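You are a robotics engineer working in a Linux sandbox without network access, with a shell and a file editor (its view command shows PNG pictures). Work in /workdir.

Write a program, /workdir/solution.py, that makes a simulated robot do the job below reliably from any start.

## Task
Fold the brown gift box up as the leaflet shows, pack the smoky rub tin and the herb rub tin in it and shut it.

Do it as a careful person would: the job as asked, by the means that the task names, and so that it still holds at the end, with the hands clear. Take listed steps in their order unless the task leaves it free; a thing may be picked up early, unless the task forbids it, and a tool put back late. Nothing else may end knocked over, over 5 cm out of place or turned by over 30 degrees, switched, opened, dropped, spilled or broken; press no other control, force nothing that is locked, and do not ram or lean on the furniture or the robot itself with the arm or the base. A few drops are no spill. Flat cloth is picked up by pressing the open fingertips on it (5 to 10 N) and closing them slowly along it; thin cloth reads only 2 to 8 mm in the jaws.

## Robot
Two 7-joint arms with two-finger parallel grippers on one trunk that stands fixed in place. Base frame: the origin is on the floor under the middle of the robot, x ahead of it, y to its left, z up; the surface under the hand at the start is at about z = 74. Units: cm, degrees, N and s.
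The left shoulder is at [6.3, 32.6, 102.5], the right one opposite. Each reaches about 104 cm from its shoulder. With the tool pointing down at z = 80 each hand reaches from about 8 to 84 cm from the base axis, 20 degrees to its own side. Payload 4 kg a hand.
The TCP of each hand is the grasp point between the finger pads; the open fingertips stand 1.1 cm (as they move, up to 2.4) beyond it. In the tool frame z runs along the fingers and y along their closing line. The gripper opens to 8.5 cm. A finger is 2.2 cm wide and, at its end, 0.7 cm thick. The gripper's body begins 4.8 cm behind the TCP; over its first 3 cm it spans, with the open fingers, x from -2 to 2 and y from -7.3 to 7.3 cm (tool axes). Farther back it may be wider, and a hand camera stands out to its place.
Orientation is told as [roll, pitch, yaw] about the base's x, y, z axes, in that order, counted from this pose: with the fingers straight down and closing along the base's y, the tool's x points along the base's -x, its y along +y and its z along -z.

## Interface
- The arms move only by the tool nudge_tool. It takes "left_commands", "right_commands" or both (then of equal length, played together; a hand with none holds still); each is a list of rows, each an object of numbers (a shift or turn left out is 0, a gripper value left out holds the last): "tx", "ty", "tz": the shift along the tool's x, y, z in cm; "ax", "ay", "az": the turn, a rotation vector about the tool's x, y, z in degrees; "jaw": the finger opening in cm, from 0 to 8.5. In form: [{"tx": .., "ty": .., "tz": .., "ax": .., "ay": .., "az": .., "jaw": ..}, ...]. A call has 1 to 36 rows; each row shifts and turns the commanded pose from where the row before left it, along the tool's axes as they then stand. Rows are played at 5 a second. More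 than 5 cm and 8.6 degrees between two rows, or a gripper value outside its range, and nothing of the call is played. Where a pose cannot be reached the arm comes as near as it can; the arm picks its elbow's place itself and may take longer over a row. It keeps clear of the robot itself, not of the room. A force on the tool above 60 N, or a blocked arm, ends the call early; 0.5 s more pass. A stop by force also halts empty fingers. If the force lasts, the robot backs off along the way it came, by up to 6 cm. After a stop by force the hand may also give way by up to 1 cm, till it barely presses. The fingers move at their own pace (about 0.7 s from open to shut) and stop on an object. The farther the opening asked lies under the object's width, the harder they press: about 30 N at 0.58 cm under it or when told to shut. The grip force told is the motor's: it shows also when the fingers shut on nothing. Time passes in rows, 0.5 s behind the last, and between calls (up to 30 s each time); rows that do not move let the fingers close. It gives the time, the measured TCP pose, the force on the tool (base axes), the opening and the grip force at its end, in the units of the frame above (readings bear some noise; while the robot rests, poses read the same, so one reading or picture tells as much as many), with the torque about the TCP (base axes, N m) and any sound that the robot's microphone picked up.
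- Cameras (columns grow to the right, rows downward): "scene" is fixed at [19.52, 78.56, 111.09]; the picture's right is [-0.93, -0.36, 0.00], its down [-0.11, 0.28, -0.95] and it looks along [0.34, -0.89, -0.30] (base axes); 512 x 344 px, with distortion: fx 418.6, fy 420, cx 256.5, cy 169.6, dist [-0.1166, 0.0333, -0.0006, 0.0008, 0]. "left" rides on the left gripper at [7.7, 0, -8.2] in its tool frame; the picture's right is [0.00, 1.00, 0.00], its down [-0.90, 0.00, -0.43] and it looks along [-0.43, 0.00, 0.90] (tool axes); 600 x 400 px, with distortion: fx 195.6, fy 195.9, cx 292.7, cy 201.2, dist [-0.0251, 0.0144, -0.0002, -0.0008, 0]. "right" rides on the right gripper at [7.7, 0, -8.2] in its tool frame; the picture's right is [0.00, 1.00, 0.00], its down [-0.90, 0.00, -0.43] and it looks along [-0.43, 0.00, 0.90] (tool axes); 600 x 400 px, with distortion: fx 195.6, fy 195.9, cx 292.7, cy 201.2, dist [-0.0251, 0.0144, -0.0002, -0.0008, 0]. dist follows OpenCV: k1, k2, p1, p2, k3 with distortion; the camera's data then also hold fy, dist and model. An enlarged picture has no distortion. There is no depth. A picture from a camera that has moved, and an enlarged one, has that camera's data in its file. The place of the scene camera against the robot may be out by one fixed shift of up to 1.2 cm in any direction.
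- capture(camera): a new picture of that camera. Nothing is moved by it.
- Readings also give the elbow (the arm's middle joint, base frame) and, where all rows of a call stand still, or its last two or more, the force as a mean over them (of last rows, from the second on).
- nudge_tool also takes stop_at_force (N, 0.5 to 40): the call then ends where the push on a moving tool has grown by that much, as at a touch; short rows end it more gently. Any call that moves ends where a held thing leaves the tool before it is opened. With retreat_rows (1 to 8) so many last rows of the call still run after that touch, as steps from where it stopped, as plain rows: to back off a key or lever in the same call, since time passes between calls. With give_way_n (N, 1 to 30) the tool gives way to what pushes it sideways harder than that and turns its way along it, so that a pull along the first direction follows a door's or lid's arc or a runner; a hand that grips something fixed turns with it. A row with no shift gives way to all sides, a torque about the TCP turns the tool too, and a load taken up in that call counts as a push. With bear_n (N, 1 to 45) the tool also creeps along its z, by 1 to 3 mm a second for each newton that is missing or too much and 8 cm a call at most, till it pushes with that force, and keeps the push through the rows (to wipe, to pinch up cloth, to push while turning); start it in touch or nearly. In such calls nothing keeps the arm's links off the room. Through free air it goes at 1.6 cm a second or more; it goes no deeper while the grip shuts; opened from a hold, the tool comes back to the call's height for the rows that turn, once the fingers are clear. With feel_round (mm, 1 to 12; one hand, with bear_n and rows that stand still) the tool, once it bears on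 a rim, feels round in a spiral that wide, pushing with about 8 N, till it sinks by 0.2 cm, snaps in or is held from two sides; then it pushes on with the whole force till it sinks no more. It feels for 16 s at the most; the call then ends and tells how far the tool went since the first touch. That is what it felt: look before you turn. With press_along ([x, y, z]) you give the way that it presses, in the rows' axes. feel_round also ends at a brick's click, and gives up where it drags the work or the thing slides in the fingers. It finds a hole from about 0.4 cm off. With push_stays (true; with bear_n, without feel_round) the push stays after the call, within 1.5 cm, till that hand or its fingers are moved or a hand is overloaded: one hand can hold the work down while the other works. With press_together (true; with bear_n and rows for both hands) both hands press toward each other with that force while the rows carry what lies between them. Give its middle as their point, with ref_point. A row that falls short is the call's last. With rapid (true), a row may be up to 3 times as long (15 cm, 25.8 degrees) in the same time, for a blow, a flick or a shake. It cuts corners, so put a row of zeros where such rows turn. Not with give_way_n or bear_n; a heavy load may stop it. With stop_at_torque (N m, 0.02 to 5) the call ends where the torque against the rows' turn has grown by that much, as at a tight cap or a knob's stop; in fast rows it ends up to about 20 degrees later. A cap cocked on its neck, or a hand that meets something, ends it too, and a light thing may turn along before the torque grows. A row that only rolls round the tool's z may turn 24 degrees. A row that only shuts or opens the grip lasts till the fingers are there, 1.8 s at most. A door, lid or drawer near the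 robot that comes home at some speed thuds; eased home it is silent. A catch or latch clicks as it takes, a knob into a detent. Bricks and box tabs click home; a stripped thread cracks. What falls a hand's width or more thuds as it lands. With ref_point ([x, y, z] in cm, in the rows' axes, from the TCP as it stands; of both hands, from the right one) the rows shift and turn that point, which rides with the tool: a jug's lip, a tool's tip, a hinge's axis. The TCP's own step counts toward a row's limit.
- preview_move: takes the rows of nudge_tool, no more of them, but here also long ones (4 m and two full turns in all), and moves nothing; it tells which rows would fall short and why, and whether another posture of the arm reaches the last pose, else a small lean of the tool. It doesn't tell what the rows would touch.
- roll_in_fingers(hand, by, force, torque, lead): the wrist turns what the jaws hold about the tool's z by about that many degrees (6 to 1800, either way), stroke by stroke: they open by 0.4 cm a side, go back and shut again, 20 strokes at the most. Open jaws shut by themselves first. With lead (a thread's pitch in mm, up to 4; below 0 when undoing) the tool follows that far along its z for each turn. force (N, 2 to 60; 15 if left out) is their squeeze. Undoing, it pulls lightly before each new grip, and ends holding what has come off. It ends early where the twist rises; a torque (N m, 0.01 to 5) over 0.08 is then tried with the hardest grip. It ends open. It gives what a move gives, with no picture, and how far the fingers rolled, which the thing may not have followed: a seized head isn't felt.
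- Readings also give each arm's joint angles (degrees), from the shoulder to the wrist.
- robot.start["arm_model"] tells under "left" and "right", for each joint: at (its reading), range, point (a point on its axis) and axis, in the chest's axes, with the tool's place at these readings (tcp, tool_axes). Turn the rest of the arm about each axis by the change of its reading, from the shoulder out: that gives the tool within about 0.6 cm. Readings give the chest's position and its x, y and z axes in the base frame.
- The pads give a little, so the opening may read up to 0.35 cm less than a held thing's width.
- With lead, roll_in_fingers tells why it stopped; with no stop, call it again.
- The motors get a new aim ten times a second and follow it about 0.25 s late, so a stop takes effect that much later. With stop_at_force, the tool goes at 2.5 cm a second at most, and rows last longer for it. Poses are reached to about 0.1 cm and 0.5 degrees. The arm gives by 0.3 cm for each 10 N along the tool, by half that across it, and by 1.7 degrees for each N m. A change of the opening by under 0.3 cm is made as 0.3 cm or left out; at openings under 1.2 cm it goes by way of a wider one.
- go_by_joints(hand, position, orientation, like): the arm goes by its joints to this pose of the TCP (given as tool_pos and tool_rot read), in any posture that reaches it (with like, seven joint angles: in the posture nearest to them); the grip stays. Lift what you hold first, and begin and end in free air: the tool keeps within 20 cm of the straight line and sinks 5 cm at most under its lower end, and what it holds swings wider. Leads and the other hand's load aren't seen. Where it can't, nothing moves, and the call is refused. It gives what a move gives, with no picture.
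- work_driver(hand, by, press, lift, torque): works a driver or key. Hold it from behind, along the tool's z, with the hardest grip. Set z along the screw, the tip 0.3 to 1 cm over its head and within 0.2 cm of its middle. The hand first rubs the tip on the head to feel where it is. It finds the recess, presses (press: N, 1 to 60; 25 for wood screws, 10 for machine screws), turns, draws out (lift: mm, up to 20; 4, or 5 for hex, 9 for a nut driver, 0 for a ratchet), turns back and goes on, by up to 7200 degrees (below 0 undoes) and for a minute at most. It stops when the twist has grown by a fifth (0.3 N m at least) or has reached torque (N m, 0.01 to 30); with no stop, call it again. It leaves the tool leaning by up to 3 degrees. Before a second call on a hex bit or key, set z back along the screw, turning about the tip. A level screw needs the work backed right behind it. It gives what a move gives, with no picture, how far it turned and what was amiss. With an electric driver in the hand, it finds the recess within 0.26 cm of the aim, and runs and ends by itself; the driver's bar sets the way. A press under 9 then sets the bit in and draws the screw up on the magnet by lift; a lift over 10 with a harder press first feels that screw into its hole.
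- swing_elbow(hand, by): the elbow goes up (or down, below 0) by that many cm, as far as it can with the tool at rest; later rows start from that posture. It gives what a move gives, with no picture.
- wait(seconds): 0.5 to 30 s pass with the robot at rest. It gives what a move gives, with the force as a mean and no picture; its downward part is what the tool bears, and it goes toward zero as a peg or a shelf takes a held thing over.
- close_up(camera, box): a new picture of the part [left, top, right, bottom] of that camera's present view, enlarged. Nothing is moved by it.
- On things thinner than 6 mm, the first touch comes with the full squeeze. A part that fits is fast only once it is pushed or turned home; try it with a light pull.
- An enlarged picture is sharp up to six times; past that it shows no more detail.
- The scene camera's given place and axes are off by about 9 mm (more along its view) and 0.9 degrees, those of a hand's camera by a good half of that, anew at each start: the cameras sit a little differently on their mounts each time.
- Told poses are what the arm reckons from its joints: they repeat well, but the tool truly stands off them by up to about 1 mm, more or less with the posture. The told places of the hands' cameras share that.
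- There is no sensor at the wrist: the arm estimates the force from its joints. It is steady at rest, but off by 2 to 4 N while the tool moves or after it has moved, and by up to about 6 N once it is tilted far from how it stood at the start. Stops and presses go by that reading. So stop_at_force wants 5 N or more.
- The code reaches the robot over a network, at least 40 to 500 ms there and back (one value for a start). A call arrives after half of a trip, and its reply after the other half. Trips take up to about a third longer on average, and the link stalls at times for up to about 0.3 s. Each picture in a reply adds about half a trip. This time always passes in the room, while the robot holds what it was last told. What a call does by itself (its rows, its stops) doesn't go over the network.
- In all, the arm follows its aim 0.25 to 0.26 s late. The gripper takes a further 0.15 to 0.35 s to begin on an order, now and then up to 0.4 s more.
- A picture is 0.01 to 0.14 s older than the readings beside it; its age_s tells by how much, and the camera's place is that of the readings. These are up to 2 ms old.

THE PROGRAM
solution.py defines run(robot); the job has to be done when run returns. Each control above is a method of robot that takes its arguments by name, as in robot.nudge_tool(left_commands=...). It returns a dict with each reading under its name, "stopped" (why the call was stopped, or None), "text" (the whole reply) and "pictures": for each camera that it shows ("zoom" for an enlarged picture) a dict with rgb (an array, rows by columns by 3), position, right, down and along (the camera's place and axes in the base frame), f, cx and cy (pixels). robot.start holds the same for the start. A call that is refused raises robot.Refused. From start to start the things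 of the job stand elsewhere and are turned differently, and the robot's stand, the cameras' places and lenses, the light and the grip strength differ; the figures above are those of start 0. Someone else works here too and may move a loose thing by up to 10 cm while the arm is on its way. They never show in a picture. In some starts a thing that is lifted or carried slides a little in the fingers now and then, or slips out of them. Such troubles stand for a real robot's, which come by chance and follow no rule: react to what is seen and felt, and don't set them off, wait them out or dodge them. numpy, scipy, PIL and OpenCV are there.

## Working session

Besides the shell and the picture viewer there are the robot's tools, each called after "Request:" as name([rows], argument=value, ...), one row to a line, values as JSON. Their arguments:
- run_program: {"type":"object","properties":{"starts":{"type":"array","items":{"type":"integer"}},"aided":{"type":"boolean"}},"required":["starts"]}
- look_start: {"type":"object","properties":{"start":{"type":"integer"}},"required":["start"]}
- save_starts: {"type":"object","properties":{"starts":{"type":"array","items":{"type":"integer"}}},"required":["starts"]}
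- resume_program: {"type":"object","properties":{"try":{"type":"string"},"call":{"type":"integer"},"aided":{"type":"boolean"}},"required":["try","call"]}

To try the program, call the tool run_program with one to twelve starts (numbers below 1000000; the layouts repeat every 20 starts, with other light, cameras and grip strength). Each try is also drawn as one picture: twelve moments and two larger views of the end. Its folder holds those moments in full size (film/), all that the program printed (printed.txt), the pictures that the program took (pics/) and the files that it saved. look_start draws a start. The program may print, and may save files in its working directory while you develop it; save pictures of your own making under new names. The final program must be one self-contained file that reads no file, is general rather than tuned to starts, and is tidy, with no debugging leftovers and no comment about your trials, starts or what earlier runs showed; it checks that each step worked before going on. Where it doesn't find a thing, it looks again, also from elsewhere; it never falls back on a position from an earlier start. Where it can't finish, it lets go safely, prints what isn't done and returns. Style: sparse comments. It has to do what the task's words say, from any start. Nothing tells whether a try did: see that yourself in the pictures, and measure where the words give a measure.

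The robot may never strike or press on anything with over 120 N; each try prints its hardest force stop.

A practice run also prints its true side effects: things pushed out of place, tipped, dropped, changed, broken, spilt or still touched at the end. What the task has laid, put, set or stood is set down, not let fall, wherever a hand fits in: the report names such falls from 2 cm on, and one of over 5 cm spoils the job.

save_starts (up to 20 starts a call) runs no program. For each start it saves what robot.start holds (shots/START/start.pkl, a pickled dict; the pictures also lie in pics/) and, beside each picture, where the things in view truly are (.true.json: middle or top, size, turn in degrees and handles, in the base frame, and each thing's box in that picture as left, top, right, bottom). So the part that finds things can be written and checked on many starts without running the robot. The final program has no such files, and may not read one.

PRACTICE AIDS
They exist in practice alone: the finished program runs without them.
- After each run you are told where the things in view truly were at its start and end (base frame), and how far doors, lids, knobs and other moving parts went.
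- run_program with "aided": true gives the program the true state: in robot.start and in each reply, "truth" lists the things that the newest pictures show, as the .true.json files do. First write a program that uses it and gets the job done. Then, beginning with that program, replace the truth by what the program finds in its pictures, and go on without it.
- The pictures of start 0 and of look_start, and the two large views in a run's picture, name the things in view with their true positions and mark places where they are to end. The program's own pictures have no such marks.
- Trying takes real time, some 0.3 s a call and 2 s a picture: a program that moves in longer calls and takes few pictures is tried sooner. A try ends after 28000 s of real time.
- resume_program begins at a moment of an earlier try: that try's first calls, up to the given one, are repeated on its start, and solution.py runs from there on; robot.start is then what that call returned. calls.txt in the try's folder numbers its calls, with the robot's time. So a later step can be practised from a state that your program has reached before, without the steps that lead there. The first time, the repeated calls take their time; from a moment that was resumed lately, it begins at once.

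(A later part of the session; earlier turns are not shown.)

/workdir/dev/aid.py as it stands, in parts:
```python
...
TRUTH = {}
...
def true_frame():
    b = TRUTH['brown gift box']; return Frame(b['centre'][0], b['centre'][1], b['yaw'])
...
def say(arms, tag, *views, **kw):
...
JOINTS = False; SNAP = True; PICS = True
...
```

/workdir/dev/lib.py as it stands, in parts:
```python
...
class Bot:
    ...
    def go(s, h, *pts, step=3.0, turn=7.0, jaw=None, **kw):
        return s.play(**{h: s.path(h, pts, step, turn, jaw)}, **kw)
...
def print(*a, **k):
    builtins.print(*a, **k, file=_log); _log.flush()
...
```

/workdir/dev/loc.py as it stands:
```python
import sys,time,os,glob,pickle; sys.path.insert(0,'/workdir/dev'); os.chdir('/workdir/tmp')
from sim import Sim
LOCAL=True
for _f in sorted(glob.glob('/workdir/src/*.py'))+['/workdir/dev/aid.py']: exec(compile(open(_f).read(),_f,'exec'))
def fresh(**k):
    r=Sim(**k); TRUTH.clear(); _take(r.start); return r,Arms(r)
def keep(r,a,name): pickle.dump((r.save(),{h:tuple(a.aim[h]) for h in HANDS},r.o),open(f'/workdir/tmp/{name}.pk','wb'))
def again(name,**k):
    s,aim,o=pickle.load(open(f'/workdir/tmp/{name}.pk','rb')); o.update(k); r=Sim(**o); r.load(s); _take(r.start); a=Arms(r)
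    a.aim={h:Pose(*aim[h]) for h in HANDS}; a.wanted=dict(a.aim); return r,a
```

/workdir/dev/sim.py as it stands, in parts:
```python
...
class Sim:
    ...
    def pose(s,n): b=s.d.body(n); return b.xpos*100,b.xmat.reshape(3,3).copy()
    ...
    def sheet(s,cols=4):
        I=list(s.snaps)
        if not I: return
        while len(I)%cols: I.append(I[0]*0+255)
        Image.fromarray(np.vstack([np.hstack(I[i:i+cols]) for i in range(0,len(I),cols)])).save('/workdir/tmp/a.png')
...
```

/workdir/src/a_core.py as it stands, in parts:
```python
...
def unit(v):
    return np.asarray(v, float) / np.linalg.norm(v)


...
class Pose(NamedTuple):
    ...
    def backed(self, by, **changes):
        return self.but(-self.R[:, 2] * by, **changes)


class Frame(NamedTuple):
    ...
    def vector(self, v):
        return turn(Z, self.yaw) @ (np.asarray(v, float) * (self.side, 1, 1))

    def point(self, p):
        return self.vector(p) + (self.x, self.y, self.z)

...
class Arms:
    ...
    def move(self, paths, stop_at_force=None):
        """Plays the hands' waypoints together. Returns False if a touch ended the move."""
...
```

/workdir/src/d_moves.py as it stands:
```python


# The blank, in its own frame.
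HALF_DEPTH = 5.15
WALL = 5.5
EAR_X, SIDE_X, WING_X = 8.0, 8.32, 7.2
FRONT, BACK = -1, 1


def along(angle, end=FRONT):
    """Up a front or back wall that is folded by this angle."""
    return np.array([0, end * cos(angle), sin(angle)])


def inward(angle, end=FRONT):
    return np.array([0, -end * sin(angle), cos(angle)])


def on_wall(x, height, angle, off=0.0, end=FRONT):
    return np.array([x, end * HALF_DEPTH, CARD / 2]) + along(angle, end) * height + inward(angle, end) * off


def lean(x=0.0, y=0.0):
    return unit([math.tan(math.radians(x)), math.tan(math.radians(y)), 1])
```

```bash
cd /workdir; cat > dev/st2.py <<'E'
def wall_grip(F, x, angle, jaw, step=SLOW, height=2.8, camera=X, cant=0.0):
    return F.pose(on_wall(x, height, angle), along(angle) * cos(cant) + X * sin(cant), camera, jaw, step)

def lift_front(a, h, F, x=-3.0, cam=X, views=()):
    reach, gap, squeeze, press, top = 0.6 + PAD, 0.8, 0.7, 1.1, 48

    def rolled(roll, jaw, height, step=SLOW):
        heel = np.array([x, reach - HALF_DEPTH, CARD + height])
        return F.pose(heel + along(roll) * (PAD + jaw / 2), inward(roll), cam, jaw, step)

    def span(roll):
        return reach * cos(roll) + math.sqrt(WALL ** 2 - (reach * sin(roll)) ** 2) - PAD - squeeze

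    wide = WALL + gap + reach - PAD
    K = dict(half=12, at=(0, -5, 4))
    a.go(h, rolled(-3, wide, 8, FAST), rolled(-3, wide, 1, EASY), rolled(-3, wide, -press, CREEP), rolled(-3, wide, -press),
         *[rolled(-3, span(0), -press, CREEP)] * 3, *[rolled(t, span(t), -press) for t in np.linspace(-3, top, 13)[1:]]); say(a, 'roll', *views, **K)
    wide = span(top) + 2.2
    a.go(h, *[rolled(top, wide, -press)] * 2, rolled(top, wide, 3, EASY), rolled(10, wide, 6, FAST)); say(a, 'off')
    G = F.pose(on_wall(x, 2.8, 0) + Z * 1.75, along(58), cam, 4, SLOW)
    a.go(h, G.backed(6, step=FAST), G.backed(2.5, step=EASY), G, *[wall_grip(F, x, 58, 0, camera=cam)] * 3); say(a, 'clamp', *views, **K)
    a.go(h, *[wall_grip(F, x, t, 0, camera=cam) for t in (*np.linspace(58, 132, 12), 120, 105, 90, 70)]); say(a, 'over', *views, **K)

def back_wall(a, F, x, views=(), last=157):
    K = dict(half=22, at=(0, 5, 6))
    def finger(r, angle, tilt=50, step=EASY, off=0.9):
        return F.pose(on_wall(0, r, angle, -off, BACK), lean(0, tilt), X, 0, step)
    g = lambda t, jaw=0, step=EASY: wall_grip(F, x, t, jaw, step)
    prop = lambda y, z, step: F.pose((0, y, z), lean(0, 50), X, 0, step)
    a.move({'left': [g(48).but(Z * 1.0)], 'right': [prop(33, 16, FAST)]})
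    a.go('right', prop(29, 2.0, FAST), prop(20.5, 2.0, EASY)); say(a, 'under', *views, **K)
    a.go('left', g(62), *[g(62, 3)] * 2, g(62, 3).backed(5)); say(a, 'release', *views, **K)
    hold = lambda z, step: F.pose((3, 1.0, CARD + z), lean(0, -35), X, 0, step)
    a.go('left', hold(9, FAST), hold(3.5, EASY), hold(0.45 - 0.9, SLOW)); say(a, 'hold', *views, **K)
    a.go('right', finger(15, 20), finger(14, 35), finger(12, 50), finger(9, 65), finger(6, 80), finger(4.3, 90)); say(a, 'up', *views, **K)
    a.go('right', finger(4.3, 105, 40, SLOW), finger(4.3, 122, 25, SLOW, .7)); say(a, 'over', *views, **K)
    out = hold(1, EASY)
    a.go('left', out, out.backed(12, step=EASY), out.backed(24, step=FAST)); say(a, 'out', *views, **K)
    for t in (135, 145, 155, 160, 165, 170, 175, 180):
        a.go('right', finger(4.3, t, 10, CREEP, .5)); say(a, f'push{t}', *(views if t in (155,) else ()), **K)
        if TRUTH['back wall']['now'] > last: break
    a.go('right', finger(4.3, 140, 15, SLOW), finger(4.3, 120, 30, SLOW), finger(4.3, 100, 45, SLOW), finger(4.5, 70, 50, EASY), prop(22, 12, FAST))
    say(a, 'free', *views, **K)
E
cat > tmp/t5.py <<'E'
exec(open('/workdir/dev/loc.py').read()); exec(open('/workdir/dev/st2.py').read())
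r,a=fresh(box=(40,6,180),tins=((65,40),(65,-40))); F=true_frame()
lift_front(a,'left',F,x=3,cam=X); keep(r,a,'front')
back_wall(a,F,3,views=((90,0),)); r.sheet(); print(r.S['span']['lid']); keep(r,a,'back')
E
python3 tmp/t5.py
```

```text
roll t7.7 FW=56 box[40.01, 5.81, 74.15] -179.9 t0 L:F[ 0 15 35] w5.1 e1.3 R:F[0 0 0] w8.5 e0.0 
       Lpad:table=13 Lpad:floor=12 Lpad:FW=15
off t10.4 FW=29 box[40.01, 5.77, 74.15] -179.9 t0 L:F[0 0 0] w7.06 e0.0 R:F[0 0 0] w8.5 e0.0 
       Lpad:floor=17 Lpad:FW=6
clamp t14.5 FW=51 box[40.0, 4.95, 74.15] -179.9 t0 L:F[ 0 -5 10] w0.4 e0.4 R:F[0 0 0] w8.5 e0.0 
       Lpad:FW=26
over t23.3 FW=70 box[39.98, 5.98, 74.15] 180.0 t0 L:F[0 2 6] w0.24 e0.3 R:F[0 0 0] w8.5 e0.0 
       Lpad:FW=27
under t27.7 FW=68 BW=2 L=2 box[39.96, 6.15, 76.68] 179.9 t20 L:F[0 0 0] w0.24 e0.0 R:F[ 0 -1  0] w-0.04 e0.0 
       Lpad:FW=14 R-LIMIT7=173 Rcoupler:TF=9 Rdriver:TF=6
release t29.8 FW=71 BW=4 L=4 TF=2 box[39.57, 9.41, 76.33] -179.2 t6 L:F[0 0 0] w3.0 e0.0 R:F[0 0 0] w0.14 e0.0 
       Lpad:FW=8 Rdriver:TF=0 Rcoupler:TF=0 Rfollower:TF=1 Rbracket:TF=0
hold t32.9 FW=68 BW=9 box[39.82, 11.81, 74.95] -179.9 t9 L:F[ 0 -2 21] w-0.14 e0.9 R:F[0 0 0] w-0.04 e0.0 
       Lpad:FW=28 Rfollower:TF=7 Rbracket:TF=0 Lpad:BW=13
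up t36.6 FW=68 BW=9 box[39.78, 11.84, 74.96] -179.6 t9 L:F[ 0 -1 22] w-0.02 e0.9 R:F[0 0 0] w-0.12 e0.0 
       Lpad:BW=13
over t38.5 FW=68 BW=9 box[39.77, 11.84, 74.95] -179.4 t9 L:F[ 0 -1 22] w-0.01 e0.9 R:F[0 0 0] w0.12 e0.0 
       Lpad:BW=13
out t41.4 FW=68 BW=11 box[39.76, 12.06, 75.09] -179.4 t10 L:F[ 0  0 -1] w-0.13 e0.1 R:F[0 0 0] w-0.2 e0.0 
       Lpad:BW=12
push135 t42.9 FW=68 BW=11 box[39.76, 12.2, 75.09] -179.4 t10 L:F[0 0 0] w-0.18 e0.0 R:F[0 0 0] w-0.18 e0.0 
       
push145 t44.0 FW=68 BW=11 box[39.76, 12.3, 75.09] -179.4 t10 L:F[0 0 0] w-0.13 e0.0 R:F[0 0 0] w-0.2 e0.0 
       
push155 t45.1 FW=68 BW=11 box[39.75, 12.4, 75.09] -179.4 t10 L:F[0 0 0] w-0.04 e0.0 R:F[0 0 0] w-0.18 e0.0 
       
push160 t46.0 FW=68 BW=11 box[39.75, 12.49, 75.09] -179.4 t10 L:F[0 0 0] w0.11 e0.0 R:F[0 0 0] w-0.04 e0.0 
       
push165 t46.9 FW=68 BW=11 box[39.75, 12.57, 75.09] -179.4 t10 L:F[0 0 0] w0.14 e0.0 R:F[0 0 0] w0.11 e0.0 
       
push170 t47.8 FW=68 BW=11 box[39.75, 12.66, 75.09] -179.4 t10 L:F[0 0 0] w0.05 e0.0 R:F[0 0 0] w0.14 e0.0 
       
push175 t48.7 FW=68 BW=11 box[39.75, 12.74, 75.09] -179.4 t10 L:F[0 0 0] w-0.12 e0.0 R:F[0 0 0] w0.05 e0.0 
       
push180 t49.6 FW=68 BW=11 box[39.75, 12.82, 75.09] -179.4 t10 L:F[0 0 0] w-0.2 e0.0 R:F[0 0 0] w-0.12 e0.0 
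       
free t54.1 FW=68 BW=11 box[39.73, 13.24, 75.09] -179.4 t10 L:F[0 0 0] w-0.04 e0.0 R:F[0 0 0] w0.12 e0.1 
       
[np.float64(-5.123884135233216), np.float64(18.814604321054418)]
```

View /workdir/tmp/a.png

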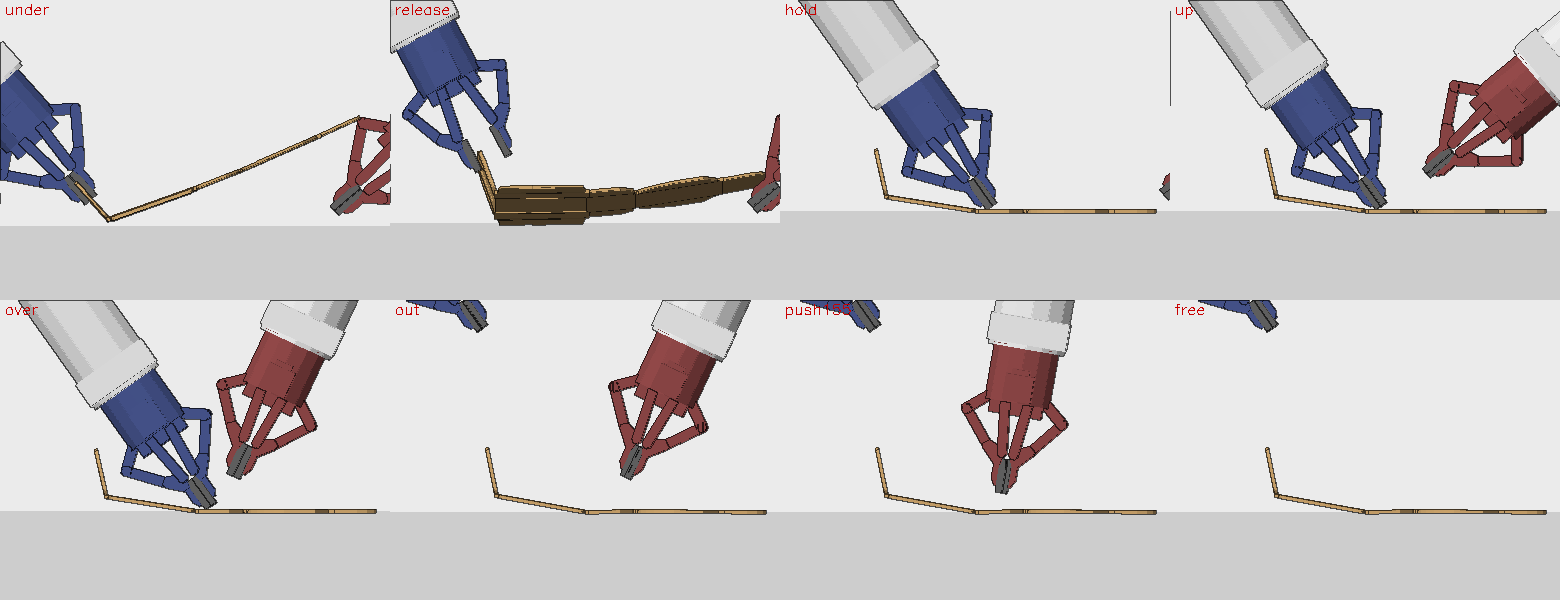

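```bash
cd /workdir; cat > dev/st2.py <<'E'
def wall_grip(F, x, angle, jaw, step=SLOW, height=2.8, camera=X, cant=0.0):
    return F.pose(on_wall(x, height, angle), along(angle) * cos(cant) + X * sin(cant), camera, jaw, step)

def lift_edge(a, h, F, crease, end, length, cam=X, views=()):
    reach, gap, squeeze, press, top = 0.6 + PAD, 0.8, 0.7, 1.1, 48

    def rolled(roll, jaw, height, step=SLOW):
        heel = np.array([crease[0], crease[1] - end * reach, CARD + height])
        return F.pose(heel + along(roll, end) * (PAD + jaw / 2), inward(roll, end), cam, jaw, step)

    def span(roll):
        return reach * cos(roll) + math.sqrt(length ** 2 - (reach * sin(roll)) ** 2) - PAD - squeeze

    wide = length + gap + reach - PAD
    K = dict(half=22, at=(0, 10, 6))
    a.go(h, rolled(-3, wide, 8, FAST), rolled(-3, wide, 1, EASY), rolled(-3, wide, -press, CREEP), rolled(-3, wide, -press),
         *[rolled(-3, span(0), -press, CREEP)] * 3, *[rolled(t, span(t), -press) for t in np.linspace(-3, top, 13)[1:]]); say(a, 'roll', *views, **K)
    wide = span(top) + 2.2
    a.go(h, *[rolled(top, wide, -press)] * 2, rolled(top, wide, 3, EASY), rolled(10, wide, 6, FAST)); say(a, 'off')

def front_wall(a, h, F, x, cam=X, views=()):
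    K = dict(half=12, at=(0, -5, 4))
    lift_edge(a, h, F, (x, -HALF_DEPTH), FRONT, WALL, cam)
    G = F.pose(on_wall(x, 2.8, 0) + Z * 1.75, along(58), cam, 4, SLOW)
    a.go(h, G.backed(6, step=FAST), G.backed(2.5, step=EASY), G, *[wall_grip(F, x, 58, 0, camera=cam)] * 3); say(a, 'clamp', *views, **K)
    a.go(h, *[wall_grip(F, x, t, 0, camera=cam) for t in (*np.linspace(58, 132, 12), 120, 105, 90, 70)]); say(a, 'over', *views, **K)
    g = wall_grip(F, x, 70, 3, camera=cam)
    a.go(h, g, g, g.backed(5, step=EASY), g.backed(10, step=FAST))

def back_wall(a, F, views=(), last=157):
    K = dict(half=22, at=(0, 10, 6))
    def finger(r, angle, tilt=50, step=EASY, off=0.9):
        return F.pose(on_wall(0, r, angle, -off, BACK), lean(0, tilt), X, 0, step)
    prop = lambda y, z, step: F.pose((0, y, z), lean(0, 50), X, 0, step)
    lift_edge(a, 'right', F, (0, 20.6), BACK, 4.8, views=views)
    hold = lambda z, step: F.pose((0, 0.5, CARD + z), lean(0, -35), X, 0, step)
    a.move({'left': [hold(9, FAST), hold(3.5, EASY), hold(0.45 - 0.9, SLOW)], 'right': [prop(29, 8, FAST), prop(27.5, 0.95, EASY)]}); say(a, 'hold', *views, **K)
    a.go('right', prop(23.5, 0.95, SLOW)); say(a, 'under', *views, **K)
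    a.go('right', prop(22, 3, EASY), finger(15, 20)); say(a, 'under', *views, **K)
    a.go('right', finger(14, 35), finger(12, 50), finger(9, 65), finger(6, 80), finger(4.3, 90)); say(a, 'up', *views, **K)
    a.go('right', finger(4.3, 105, 40, SLOW), finger(4.3, 122, 25, SLOW, .7)); say(a, 'over', *views, **K)
    out = hold(1, EASY)
    a.go('left', out, out.backed(12, step=EASY), out.backed(24, step=FAST)); say(a, 'out', *views, **K)
    for t in (135, 145, 155, 160, 165, 170, 175, 180):
        a.go('right', finger(4.3, t, 10, CREEP, .5)); say(a, f'push{t}', *(views if t in (155,) else ()), **K)
        if TRUTH['back wall']['now'] > last: break
    a.go('right', finger(4.3, 140, 15, SLOW), finger(4.3, 120, 30, SLOW), finger(4.3, 100, 45, SLOW), finger(4.5, 70, 50, EASY), prop(22, 12, FAST))
    say(a, 'free', *views, **K)
E
cat > tmp/t5.py <<'E'
exec(open('/workdir/dev/loc.py').read()); exec(open('/workdir/dev/st2.py').read())
r,a=fresh(box=(40,6,180),tins=((65,40),(65,-40))); F=true_frame()
front_wall(a,'left',F,3); keep(r,a,'front')
back_wall(a,F,views=((90,0),)); r.sheet(); print(r.S['span']['lid']); keep(r,a,'back')
E
python3 tmp/t5.py | tail -32
```

```text
       Rpad:lid=18 Rpad:TF=6 Rwrist:leftb_driver=3
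hold t39.5 FW=55 TF=28 box[40.0, 6.72, 74.15] 180.0 t0 L:F[ 0  3 22] w0.01 e0.9 R:F[0 0 0] w-0.18 e0.0 
       R-LIMIT7=173 Lcoupler:FW=8 Ldriver:FW=2 Lpad:floor=9
under t41.2 FW=55 L=2 TF=30 box[40.0, 6.72, 74.15] 180.0 t0 L:F[ 0  1 22] w-0.06 e0.9 R:F[0 0 0] w-0.04 e0.0 
       R-LIMIT7=172 Lpad:floor=12 Ldriver:FW=1 Lcoupler:FW=2 Rbracket:TF=1
under t42.5 FW=55 BW=10 L=14 TF=39 box[40.0, 6.72, 74.15] 180.0 t0 L:F[ 0  0 22] w-0.01 e0.9 R:F[ 0 -2  0] w-0.04 e0.1 
       Lpad:floor=13 Ldriver:FW=1 Lcoupler:FW=1 Rbracket:TF=0 Rfollower:TF=1
up t45.8 FW=55 BW=76 TF=29 box[40.0, 6.73, 74.15] 180.0 t0 L:F[ 0  0 22] w-0.01 e0.9 R:F[ 0 -4  0] w-0.22 e0.1 
       Lpad:floor=13 Ldriver:FW=1 Lcoupler:FW=1 Rfollower:TF=1 Rbracket:TF=1 Rcoupler:TF=0 Rbracket:lid=1 Rpad:lid=2 Rpad:BW=2
over t47.7 FW=55 BW=111 L=-3 TF=29 box[40.0, 6.74, 74.15] 180.0 t0 L:F[ 0  0 22] w-0.11 e0.9 R:F[ 0 -4  2] w-0.04 e0.2 
       Lpad:floor=13 Ldriver:FW=1 Lcoupler:FW=1 Rpad:BW=3 Ldriver:lid=0
out t50.6 FW=68 BW=61 L=2 TF=29 box[40.0, 10.78, 76.02] -180.0 t21 L:F[ 0  0 -1] w-0.12 e0.1 R:F[0 0 0] w-0.13 e0.0 
       Lpad:floor=7 Ldriver:FW=2 Lcoupler:FW=6 Rpad:BW=3 Ldriver:lid=0 Rdriver:lid=1
push135 t52.1 FW=68 BW=61 TF=29 box[40.0, 11.53, 77.25] -180.0 t36 L:F[0 0 0] w-0.09 e0.0 R:F[0 0 0] w-0.18 e0.0 
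       Rdriver:lid=1
push145 t53.2 FW=68 BW=60 TF=29 box[40.0, 11.73, 77.49] -180.0 t39 L:F[0 0 0] w-0.09 e0.0 R:F[0 0 0] w-0.13 e0.0 
       Rdriver:lid=0
push155 t54.3 FW=68 BW=60 TF=29 box[40.0, 11.94, 77.71] -180.0 t43 L:F[0 0 0] w-0.09 e0.0 R:F[0 0 0] w-0.04 e0.0 
       Rdriver:BW=0
push160 t55.2 FW=68 BW=60 TF=29 box[40.0, 12.05, 77.82] -180.0 t44 L:F[0 0 0] w0.06 e0.0 R:F[0 0 0] w0.11 e0.0 
       Rdriver:BW=0
push165 t56.1 FW=68 BW=59 TF=29 box[40.0, 12.15, 77.91] -180.0 t46 L:F[0 0 0] w-0.12 e0.0 R:F[0 0 0] w0.14 e0.0 
       Rdriver:BW=0
push170 t57.0 FW=68 BW=60 TF=29 box[40.0, 12.24, 77.98] -180.0 t47 L:F[0 0 0] w-0.04 e0.0 R:F[0 0 0] w0.05 e0.0 
       Rdriver:BW=0
push175 t57.9 FW=68 BW=60 TF=29 box[40.0, 12.32, 78.05] -180.0 t48 L:F[0 0 0] w0.04 e0.0 R:F[0 0 0] w-0.12 e0.0 
       Rdriver:BW=0
push180 t58.8 FW=68 BW=60 TF=29 box[40.0, 12.41, 78.12] -180.0 t49 L:F[0 0 0] w-0.14 e0.0 R:F[0 0 0] w-0.2 e0.0 
       Rdriver:BW=0
free t63.3 FW=68 BW=57 TF=29 box[40.0, 10.45, 74.15] -180.0 t0 L:F[0 0 0] w-0.08 e0.0 R:F[0 0 0] w-0.04 e0.1 
       Rdriver:BW=0 Rdriver:lid=0 Rdriver:TF=0 Rcoupler:TF=0
[np.float64(-4.831779679052602), np.float64(22.653103477370426)]
```

View /workdir/tmp/a.png

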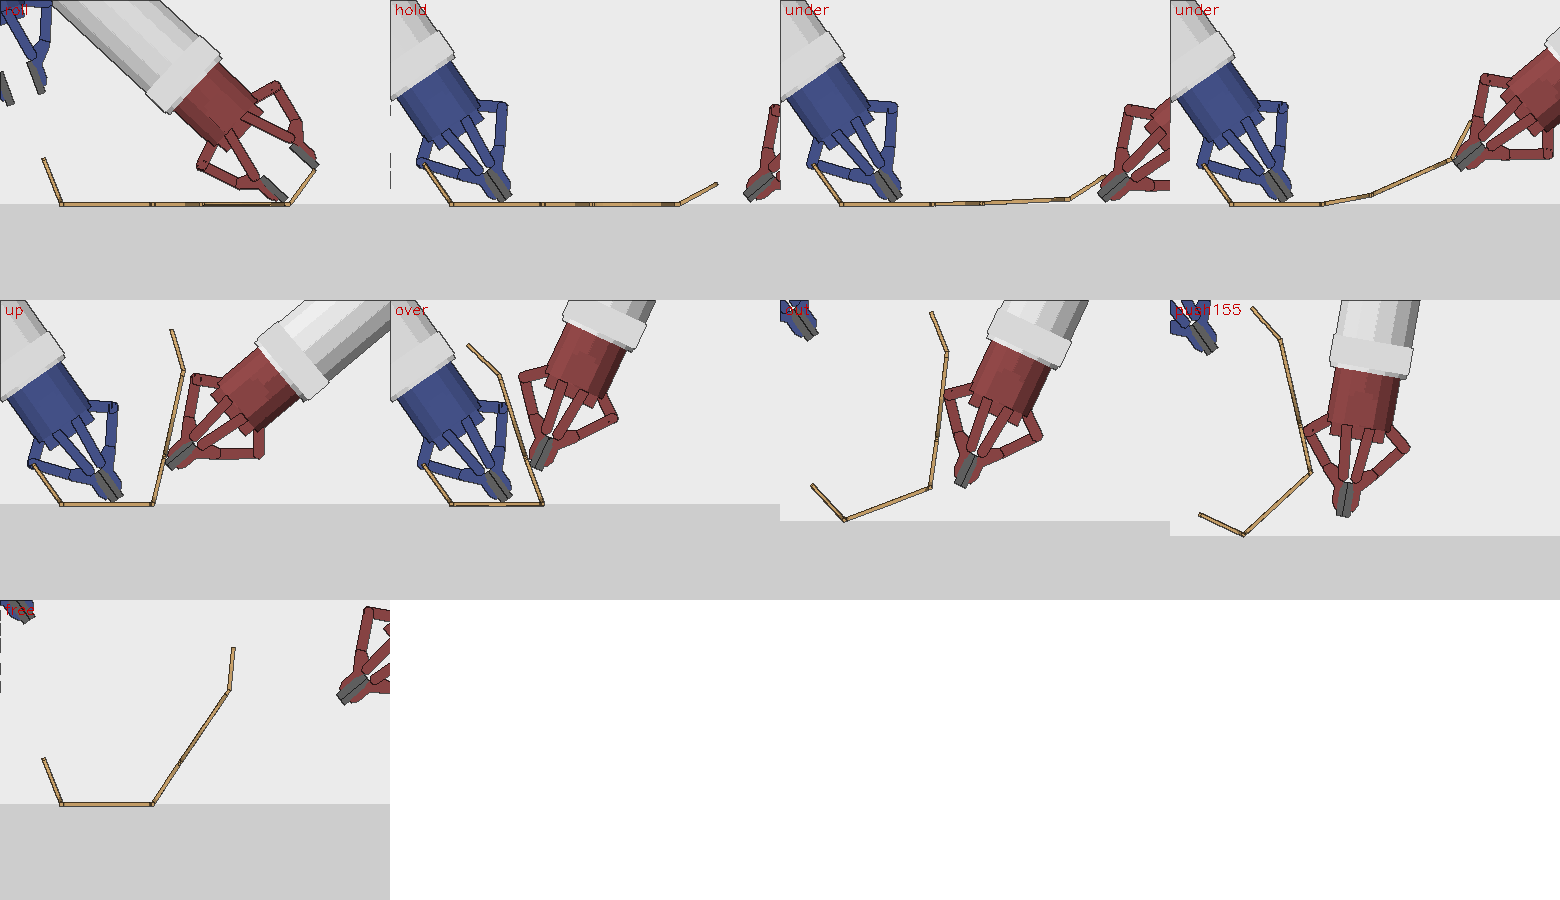

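```bash
cd /workdir; python3 - <<'E'
s=open('dev/st2.py').read()
s=s[:s.index('def back_wall')]+'''def back_wall(a, F, views=(), last=157, x=-3.5):
    K = dict(half=22, at=(0, 5, 6))
    def finger(r, angle, tilt=50, step=EASY, off=0.9, x=x):
        return F.pose(on_wall(x, r, angle, -off, BACK), lean(0, tilt), CAM, 0, step)
    CAM = X
    prop = lambda y, z, step: F.pose((x, y, z), lean(0, 50), CAM, 0, step)
    a.go('left', F.pose((0, -22, 25), Z, X, 0))
    lift_edge(a, 'right', F, (x, 20.6), BACK, 4.8, CAM)
    hold = lambda z, step: F.pose((-11, -2.5, CARD + z), lean(-30, -20), -Y + X * .0, 0, step)
    hold = lambda z, step: F.pose((-11.5, -2.0, CARD + z), lean(-32, -15), (-.5, -1, 0), 0, step)
    a.move({'left': [hold(12, FAST), hold(3.5, EASY), hold(0.5 - 1.0, SLOW)], 'right': [prop(29, 8, FAST), prop(27.5, 0.95, EASY)]}); say(a, 'hold', *views, **K)
    a.go('right', prop(23.5, 0.95, SLOW), prop(22, 3, EASY), finger(15, 20)); say(a, 'under', *views, **K)
    a.go('right', finger(14, 35), finger(12, 50), finger(9, 65), finger(6, 80, x=-1), finger(4.3, 90, x=0)); say(a, 'up', *views, **K)
    a.go('right', finger(4.3, 105, 40, SLOW, x=0), finger(4.3, 122, 25, SLOW, .7, x=0)); say(a, 'over', *views, **K)
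    for t in (135, 145, 155, 165, 175, 180):
        a.go('right', finger(4.3, t, 10, CREEP, .5, x=0)); say(a, f'push{t}', *(views if t in (165,) else ()), **K)
        if TRUTH['back wall']['now'] > last: break
    a.go('right', finger(4.3, 140, 15, SLOW, x=0), finger(4.3, 120, 30, SLOW, x=0), finger(4.3, 100, 45, SLOW, x=0), finger(4.5, 70, 50, EASY, x=0), prop(22, 12, FAST))
    say(a, 'free', *views, **K)
    out = hold(1, EASY)
    a.go('left', out, out.backed(12, step=FAST)); say(a, 'out')
'''
open('dev/st2.py','w').write(s)
E
cat > tmp/t5.py <<'E'
exec(open('/workdir/dev/loc.py').read()); exec(open('/workdir/dev/st2.py').read())
r,a=again('front'); F=true_frame(); JOINTS=True
back_wall(a,F,views=((90,0),(0,5))); r.sheet(); print(r.S['span']['lid']); keep(r,a,'back')
E
python3 tmp/t5.py | tail -32
```

```text
roll t35.2 FW=68 TF=56 box[39.99, 6.39, 74.15] 180.0 t0 L:F[0 0 0] w-0.04 e0.0 q[-43  16 -63 104  15  70 155] R:F[  0 -11  33] w4.35 e1.2 q[ 41  63 -14  79  40  85 107] 
       Lpad:FW=1 Rpad:table=17 Rpad:lid=12 Rpad:TF=13
off t37.9 FW=68 TF=29 box[39.99, 6.46, 74.15] 180.0 t0 L:F[0 0 0] w0.05 e0.0 q[-43  16 -63 104  15  70 155] R:F[0 0 0] w6.35 e0.0 q[ 11  37 -28 106  32  51 122] 
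       Rpad:lid=18 Rpad:TF=4
hold t43.8 FW=68 TF=29 LWT=2 box[39.98, 6.46, 74.15] -180.0 t0 L:F[-4  0 30] w-0.01 e1.2 q[  -5  111 -130   99   88  117  175] R:F[0 0 0] w-0.12 e0.0 q[-59  79 -63 114  30  33 172] 
       L-LIMIT7=175 L-UNREACH=27 L-LIMIT6=117 R-LIMIT7=172 Lpad:LOW=32
under t46.3 FW=68 BW=11 L=14 TF=40 LWT=2 box[39.98, 6.49, 74.15] 179.9 t0 L:F[ 0  0 29] w-0.11 e1.2 q[  -5  111 -130   99   88  117  175] R:F[ 0 -2  0] w0.1 e0.1 q[-49  73 -64 118  28  23 164] 
       Lpad:LOW=33 Rbracket:TF=1 Rfollower:TF=1
up t49.6 FW=68 BW=75 L=-2 TF=29 LWT=2 box[39.82, 7.03, 74.24] 177.7 t1 L:F[-1  1 29] w-0.06 e1.2 q[  -5  111 -130   99   88  117  175] R:F[ 0 -4  0] w0.11 e0.1 q[-25  66 -56 124  24  -1 152] 
       Rbracket:TF=2 Lpad:LOW=33 Rcoupler:TF=1 Rfollower:TF=0 Rbracket:lid=2 Rpad:lid=5 Rpad:BW=5
over t51.5 FW=68 BW=98 TF=29 LWT=2 box[39.61, 7.97, 74.21] 173.8 t0 L:F[-2  2 29] w-0.04 e1.2 q[  -5  111 -130   99   88  117  175] R:F[-1 -4  0] w0.1 e0.1 q[  7  44 -36 114  12  15 136] 
       Rpad:BW=4 Lpad:LOW=33
push135 t53.0 FW=68 BW=108 L=4 TF=29 LWT=2 box[39.53, 8.57, 74.16] 171.4 t0 L:F[-2  2 29] w-0.01 e1.2 q[  -5  111 -130   99   88  117  175] R:F[-1 -4  1] w0.03 e0.1 q[ 27  42 -22 102  14  32 125] 
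       Rpad:BW=4 Lpad:LOW=33 Rdriver:lid=1
push145 t54.1 FW=68 BW=112 TF=29 LWT=2 box[39.47, 9.2, 74.17] 168.9 t0 L:F[-3  3 30] w0.01 e1.2 q[  -5  111 -130   99   88  117  175] R:F[-1 -5  1] w0.1 e0.2 q[ 28  42 -22 102  14  32 125] 
       Rpad:BW=6 Rdriver:lid=1 Lpad:LOW=33
push155 t55.2 FW=68 BW=111 TF=29 LWT=2 box[39.44, 10.02, 74.16] 165.6 t0 L:F[-3  3 30] w-0.04 e1.2 q[  -5  111 -130   99   88  117  175] R:F[-2 -6  2] w0.13 e0.2 q[ 29  43 -21 102  14  31 124] 
       Rpad:BW=7 Lpad:LOW=33 Rdriver:lid=0
push165 t56.3 FW=68 BW=109 L=2 TF=29 LWT=2 box[39.46, 10.85, 74.15] 162.4 t0 L:F[-3  3 29] w-0.1 e1.2 q[  -5  111 -130   99   88  117  175] R:F[-2 -6  3] w0.14 e0.3 q[ 30  44 -21 101  14  30 124] 
       Rpad:BW=8 Lpad:LOW=33 Rdriver:lid=0
push175 t57.4 FW=68 BW=106 L=8 TF=29 LWT=2 box[39.53, 11.67, 74.15] 159.1 t0 L:F[-2  3 29] w-0.14 e1.2 q[  -5  111 -130   99   88  117  175] R:F[-1 -4  2] w0.12 e0.2 q[ 30  45 -20 101  15  30 124] 
       Rpad:BW=11 Rdriver:lid=2 Lpad:LOW=33
push180 t58.3 FW=68 BW=104 L=12 TF=30 LWT=2 box[39.6, 12.03, 74.15] 157.6 t0 L:F[-3  3 30] w0.01 e1.2 q[  -5  111 -130   99   88  117  175] R:F[-1 -2  1] w-0.04 e0.1 q[ 30  46 -20 101  15  29 123] 
       Rdriver:lid=2 Rfollower:lid=1 Lpad:LOW=33 Rpad:BW=10
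free t62.8 FW=68 BW=59 TF=29 LWT=2 box[39.61, 12.11, 74.15] 157.3 t0 L:F[ 0  0 29] w-0.11 e1.2 q[  -5  111 -130   99   88  117  175] R:F[0 0 0] w0.14 e0.1 q[-56  67 -74 117  22  34 163] 
       Rdriver:lid=2 Rfollower:lid=1 Lpad:LOW=33 Rdriver:TF=1 Rcoupler:TF=0
out t64.1 FW=68 BW=59 TF=29 box[39.59, 12.11, 74.15] 157.3 t0 L:F[ 0  0 -1] w0.09 e0.1 q[  -8  101 -135   91   80  117  175] R:F[0 0 0] w0.14 e0.0 q[-56  67 -74 117  22  34 163] 
       L-UNREACH=30 L-LIMIT6=117 L-LIMIT7=175 Lpad:LOW=23
[np.float64(-1.9281188459094039), np.float64(22.97550876231386)]
```

View /workdir/tmp/a.png

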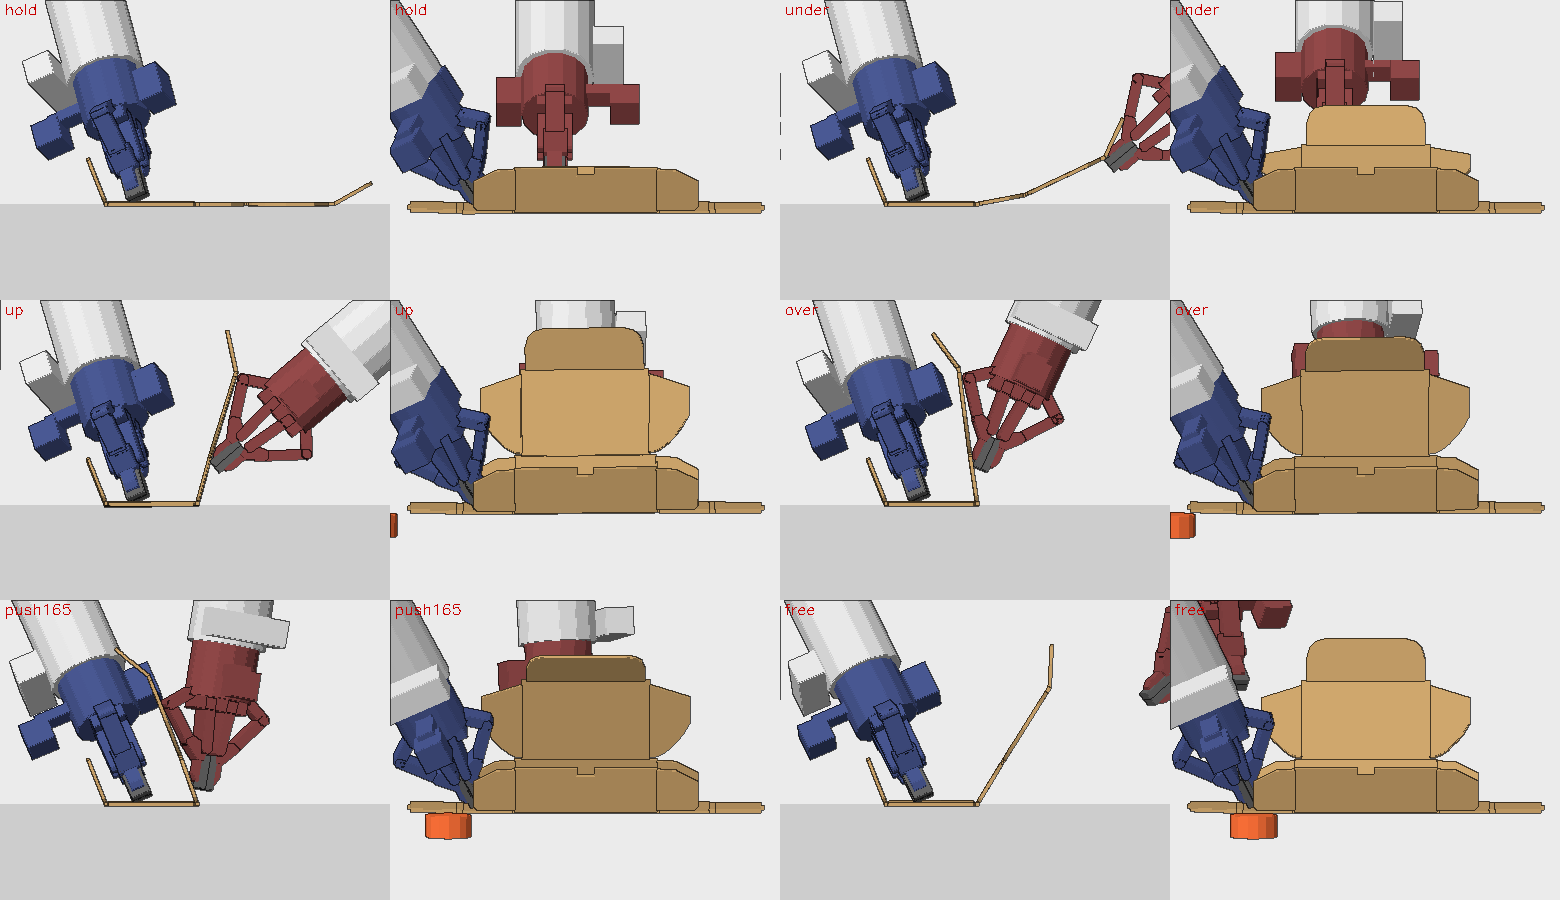

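```bash
cd /workdir; cat >> src/d_moves.py <<'E'


def touching(box, point, normal, up, camera, step, jaw=0.0, card=CARD / 2):
    """The pose in which the fingertips just touch a panel through this point."""
    pose, normal = box.pose(point, up, camera, jaw, step), unit(box.vector(normal))
    corner = np.abs(normal @ pose.R[:, :2]) @ (1.1, PAD + jaw / 2)
    return pose.but(normal * (card + corner))
E
python3 - <<'E'
s=open('dev/st2.py').read()
s=s[:s.index('def back_wall')]+'''def back_wall(a, F, views=(), last=157):
    K = dict(half=22, at=(0, 5, 6))
    def finger(r, angle, tilt=50, step=EASY):
        return touching(F, on_wall(0, r, angle, end=BACK), -inward(angle, BACK), lean(0, tilt), X, step)
    prop = lambda y, z, step: F.pose((0, y, z), lean(0, 50), X, 0, step)
    a.go('left', F.pose((0, -22, 25), Z, X, 0))
    lift_edge(a, 'right', F, (0, 20.6), BACK, 4.8)
    hold = lambda z, step: touching(F, (0, -1.0, CARD / 2 + z), Z, lean(0, -33), X, step)
    a.move({'left': [hold(12, FAST), hold(3.5, EASY), hold(-0.9, SLOW)], 'right': [prop(29, 8, FAST), prop(27.5, 0.95, EASY)]}); say(a, 'hold', *views, **K)
    a.go('right', prop(23.5, 0.95, SLOW), prop(22, 3, EASY), finger(15, 20)); say(a, 'under')
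    a.go('right', finger(14, 35), finger(12, 50), finger(9, 65), finger(6, 80), finger(4.3, 90)); say(a, 'up', *views, **K)
    a.go('right', finger(4.3, 105, 40, SLOW), finger(4.3, 120, 28, SLOW), finger(4.3, 136, 20, SLOW)); say(a, 'over', *views, **K)
    out = hold(1, EASY)
    a.go('left', out, out.backed(12, step=EASY), out.backed(24, step=FAST)); say(a, 'out', *views, **K)
    for t in (145, 155, 165, 175, 180):
        a.go('right', finger(4.3, t, 10, CREEP)); say(a, f'push{t}', *(views if t in (165,) else ()), **K)
        if TRUTH['back wall']['now'] > last: break
    a.go('right', finger(4.3, 140, 15, SLOW), finger(4.3, 120, 30, SLOW), finger(4.3, 100, 45, SLOW), finger(4.5, 70, 50, EASY), prop(22, 12, FAST))
    say(a, 'free', *views, **K)
'''
open('dev/st2.py','w').write(s)
E
cat > tmp/t5.py <<'E'
exec(open('/workdir/dev/loc.py').read()); exec(open('/workdir/dev/st2.py').read())
r,a=again('front'); F=true_frame()
back_wall(a,F,views=((90,0),)); r.sheet(); print(r.S['span']['lid']); keep(r,a,'back')
E
python3 tmp/t5.py | tail -26
```

```text
       Lpad:FW=1 Rpad:table=17 Rpad:lid=12 Rpad:TF=13
off t37.9 FW=68 TF=29 box[39.98, 6.45, 74.15] 180.0 t0 L:F[0 0 0] w0.05 e0.0 R:F[0 0 0] w6.35 e0.0 
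       Rpad:lid=18 Rpad:TF=5
hold t42.4 FW=51 TF=29 box[39.98, 6.54, 74.15] 180.0 t0 L:F[ 0  4 22] w-0.02 e1.0 R:F[0 0 0] w0.11 e0.0 
       R-LIMIT7=173 Lcoupler:FW=8 Lpad:floor=6
under t44.9 FW=51 BW=11 L=14 TF=39 box[39.98, 6.53, 74.15] 180.0 t0 L:F[ 0  0 22] w-0.05 e0.9 R:F[ 0 -2  0] w-0.19 e0.1 
       R-LIMIT7=172 Lpad:floor=12 Lcoupler:FW=2 Rbracket:TF=1 Rfollower:TF=1
up t48.2 FW=51 BW=82 TF=29 box[39.98, 6.54, 74.15] 180.0 t0 L:F[ 0  0 22] w-0.05 e0.9 R:F[ 0 -4  0] w-0.15 e0.1 
       Lpad:floor=12 Lcoupler:FW=2 Rfollower:TF=1 Rcoupler:TF=1 Rbracket:TF=1 Rbracket:lid=1 Rpad:lid=2 Rpad:BW=2
over t50.5 FW=51 BW=127 L=-22 TF=29 box[39.98, 6.56, 74.15] 180.0 t0 L:F[ 0  1 21] w-0.1 e0.9 R:F[ 0 -6  6] w-0.04 e0.4 
       Lpad:floor=13 Lcoupler:FW=2 Rpad:BW=5 Ldriver:lid=1
out t53.6 FW=68 BW=70 L=2 TF=29 box[39.94, 11.03, 76.06] 179.9 t21 L:F[ 0  0 -1] w-0.06 e0.1 R:F[0 0 0] w-0.18 e0.0 
       Lpad:floor=10 Lcoupler:FW=3 Rpad:BW=6 Ldriver:lid=1 Rdriver:lid=1
push145 t54.9 FW=68 BW=69 TF=29 box[39.95, 11.58, 77.01] 180.0 t33 L:F[0 0 0] w0.15 e0.0 R:F[0 0 0] w-0.18 e0.0 
       Rdriver:lid=0
push155 t56.0 FW=68 BW=69 TF=29 box[39.95, 11.81, 77.32] 180.0 t37 L:F[0 0 0] w-0.21 e0.0 R:F[0 0 0] w-0.13 e0.0 
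       Rdriver:lid=0 Rdriver:BW=0
push165 t57.1 FW=68 BW=69 TF=29 box[39.95, 12.06, 77.6] 180.0 t41 L:F[0 0 0] w-0.06 e0.0 R:F[0 0 0] w-0.04 e0.0 
       Rdriver:BW=0
push175 t58.2 FW=68 BW=68 TF=29 box[39.95, 12.28, 77.82] 180.0 t44 L:F[0 0 0] w0.2 e0.0 R:F[0 0 0] w0.04 e0.0 
       Rdriver:BW=0
push180 t58.9 FW=68 BW=68 TF=29 box[39.95, 12.38, 77.91] 180.0 t46 L:F[0 0 0] w0.2 e0.0 R:F[0 0 0] w0.14 e0.0 
       Rdriver:BW=0
free t63.4 FW=68 BW=65 TF=29 box[39.95, 10.67, 74.15] 180.0 t0 L:F[0 0 0] w-0.06 e0.0 R:F[0 0 0] w0.04 e0.1 
       Rdriver:BW=0 Rdriver:lid=0
[np.float64(-22.585064086284536), np.float64(22.396015947033074)]
```

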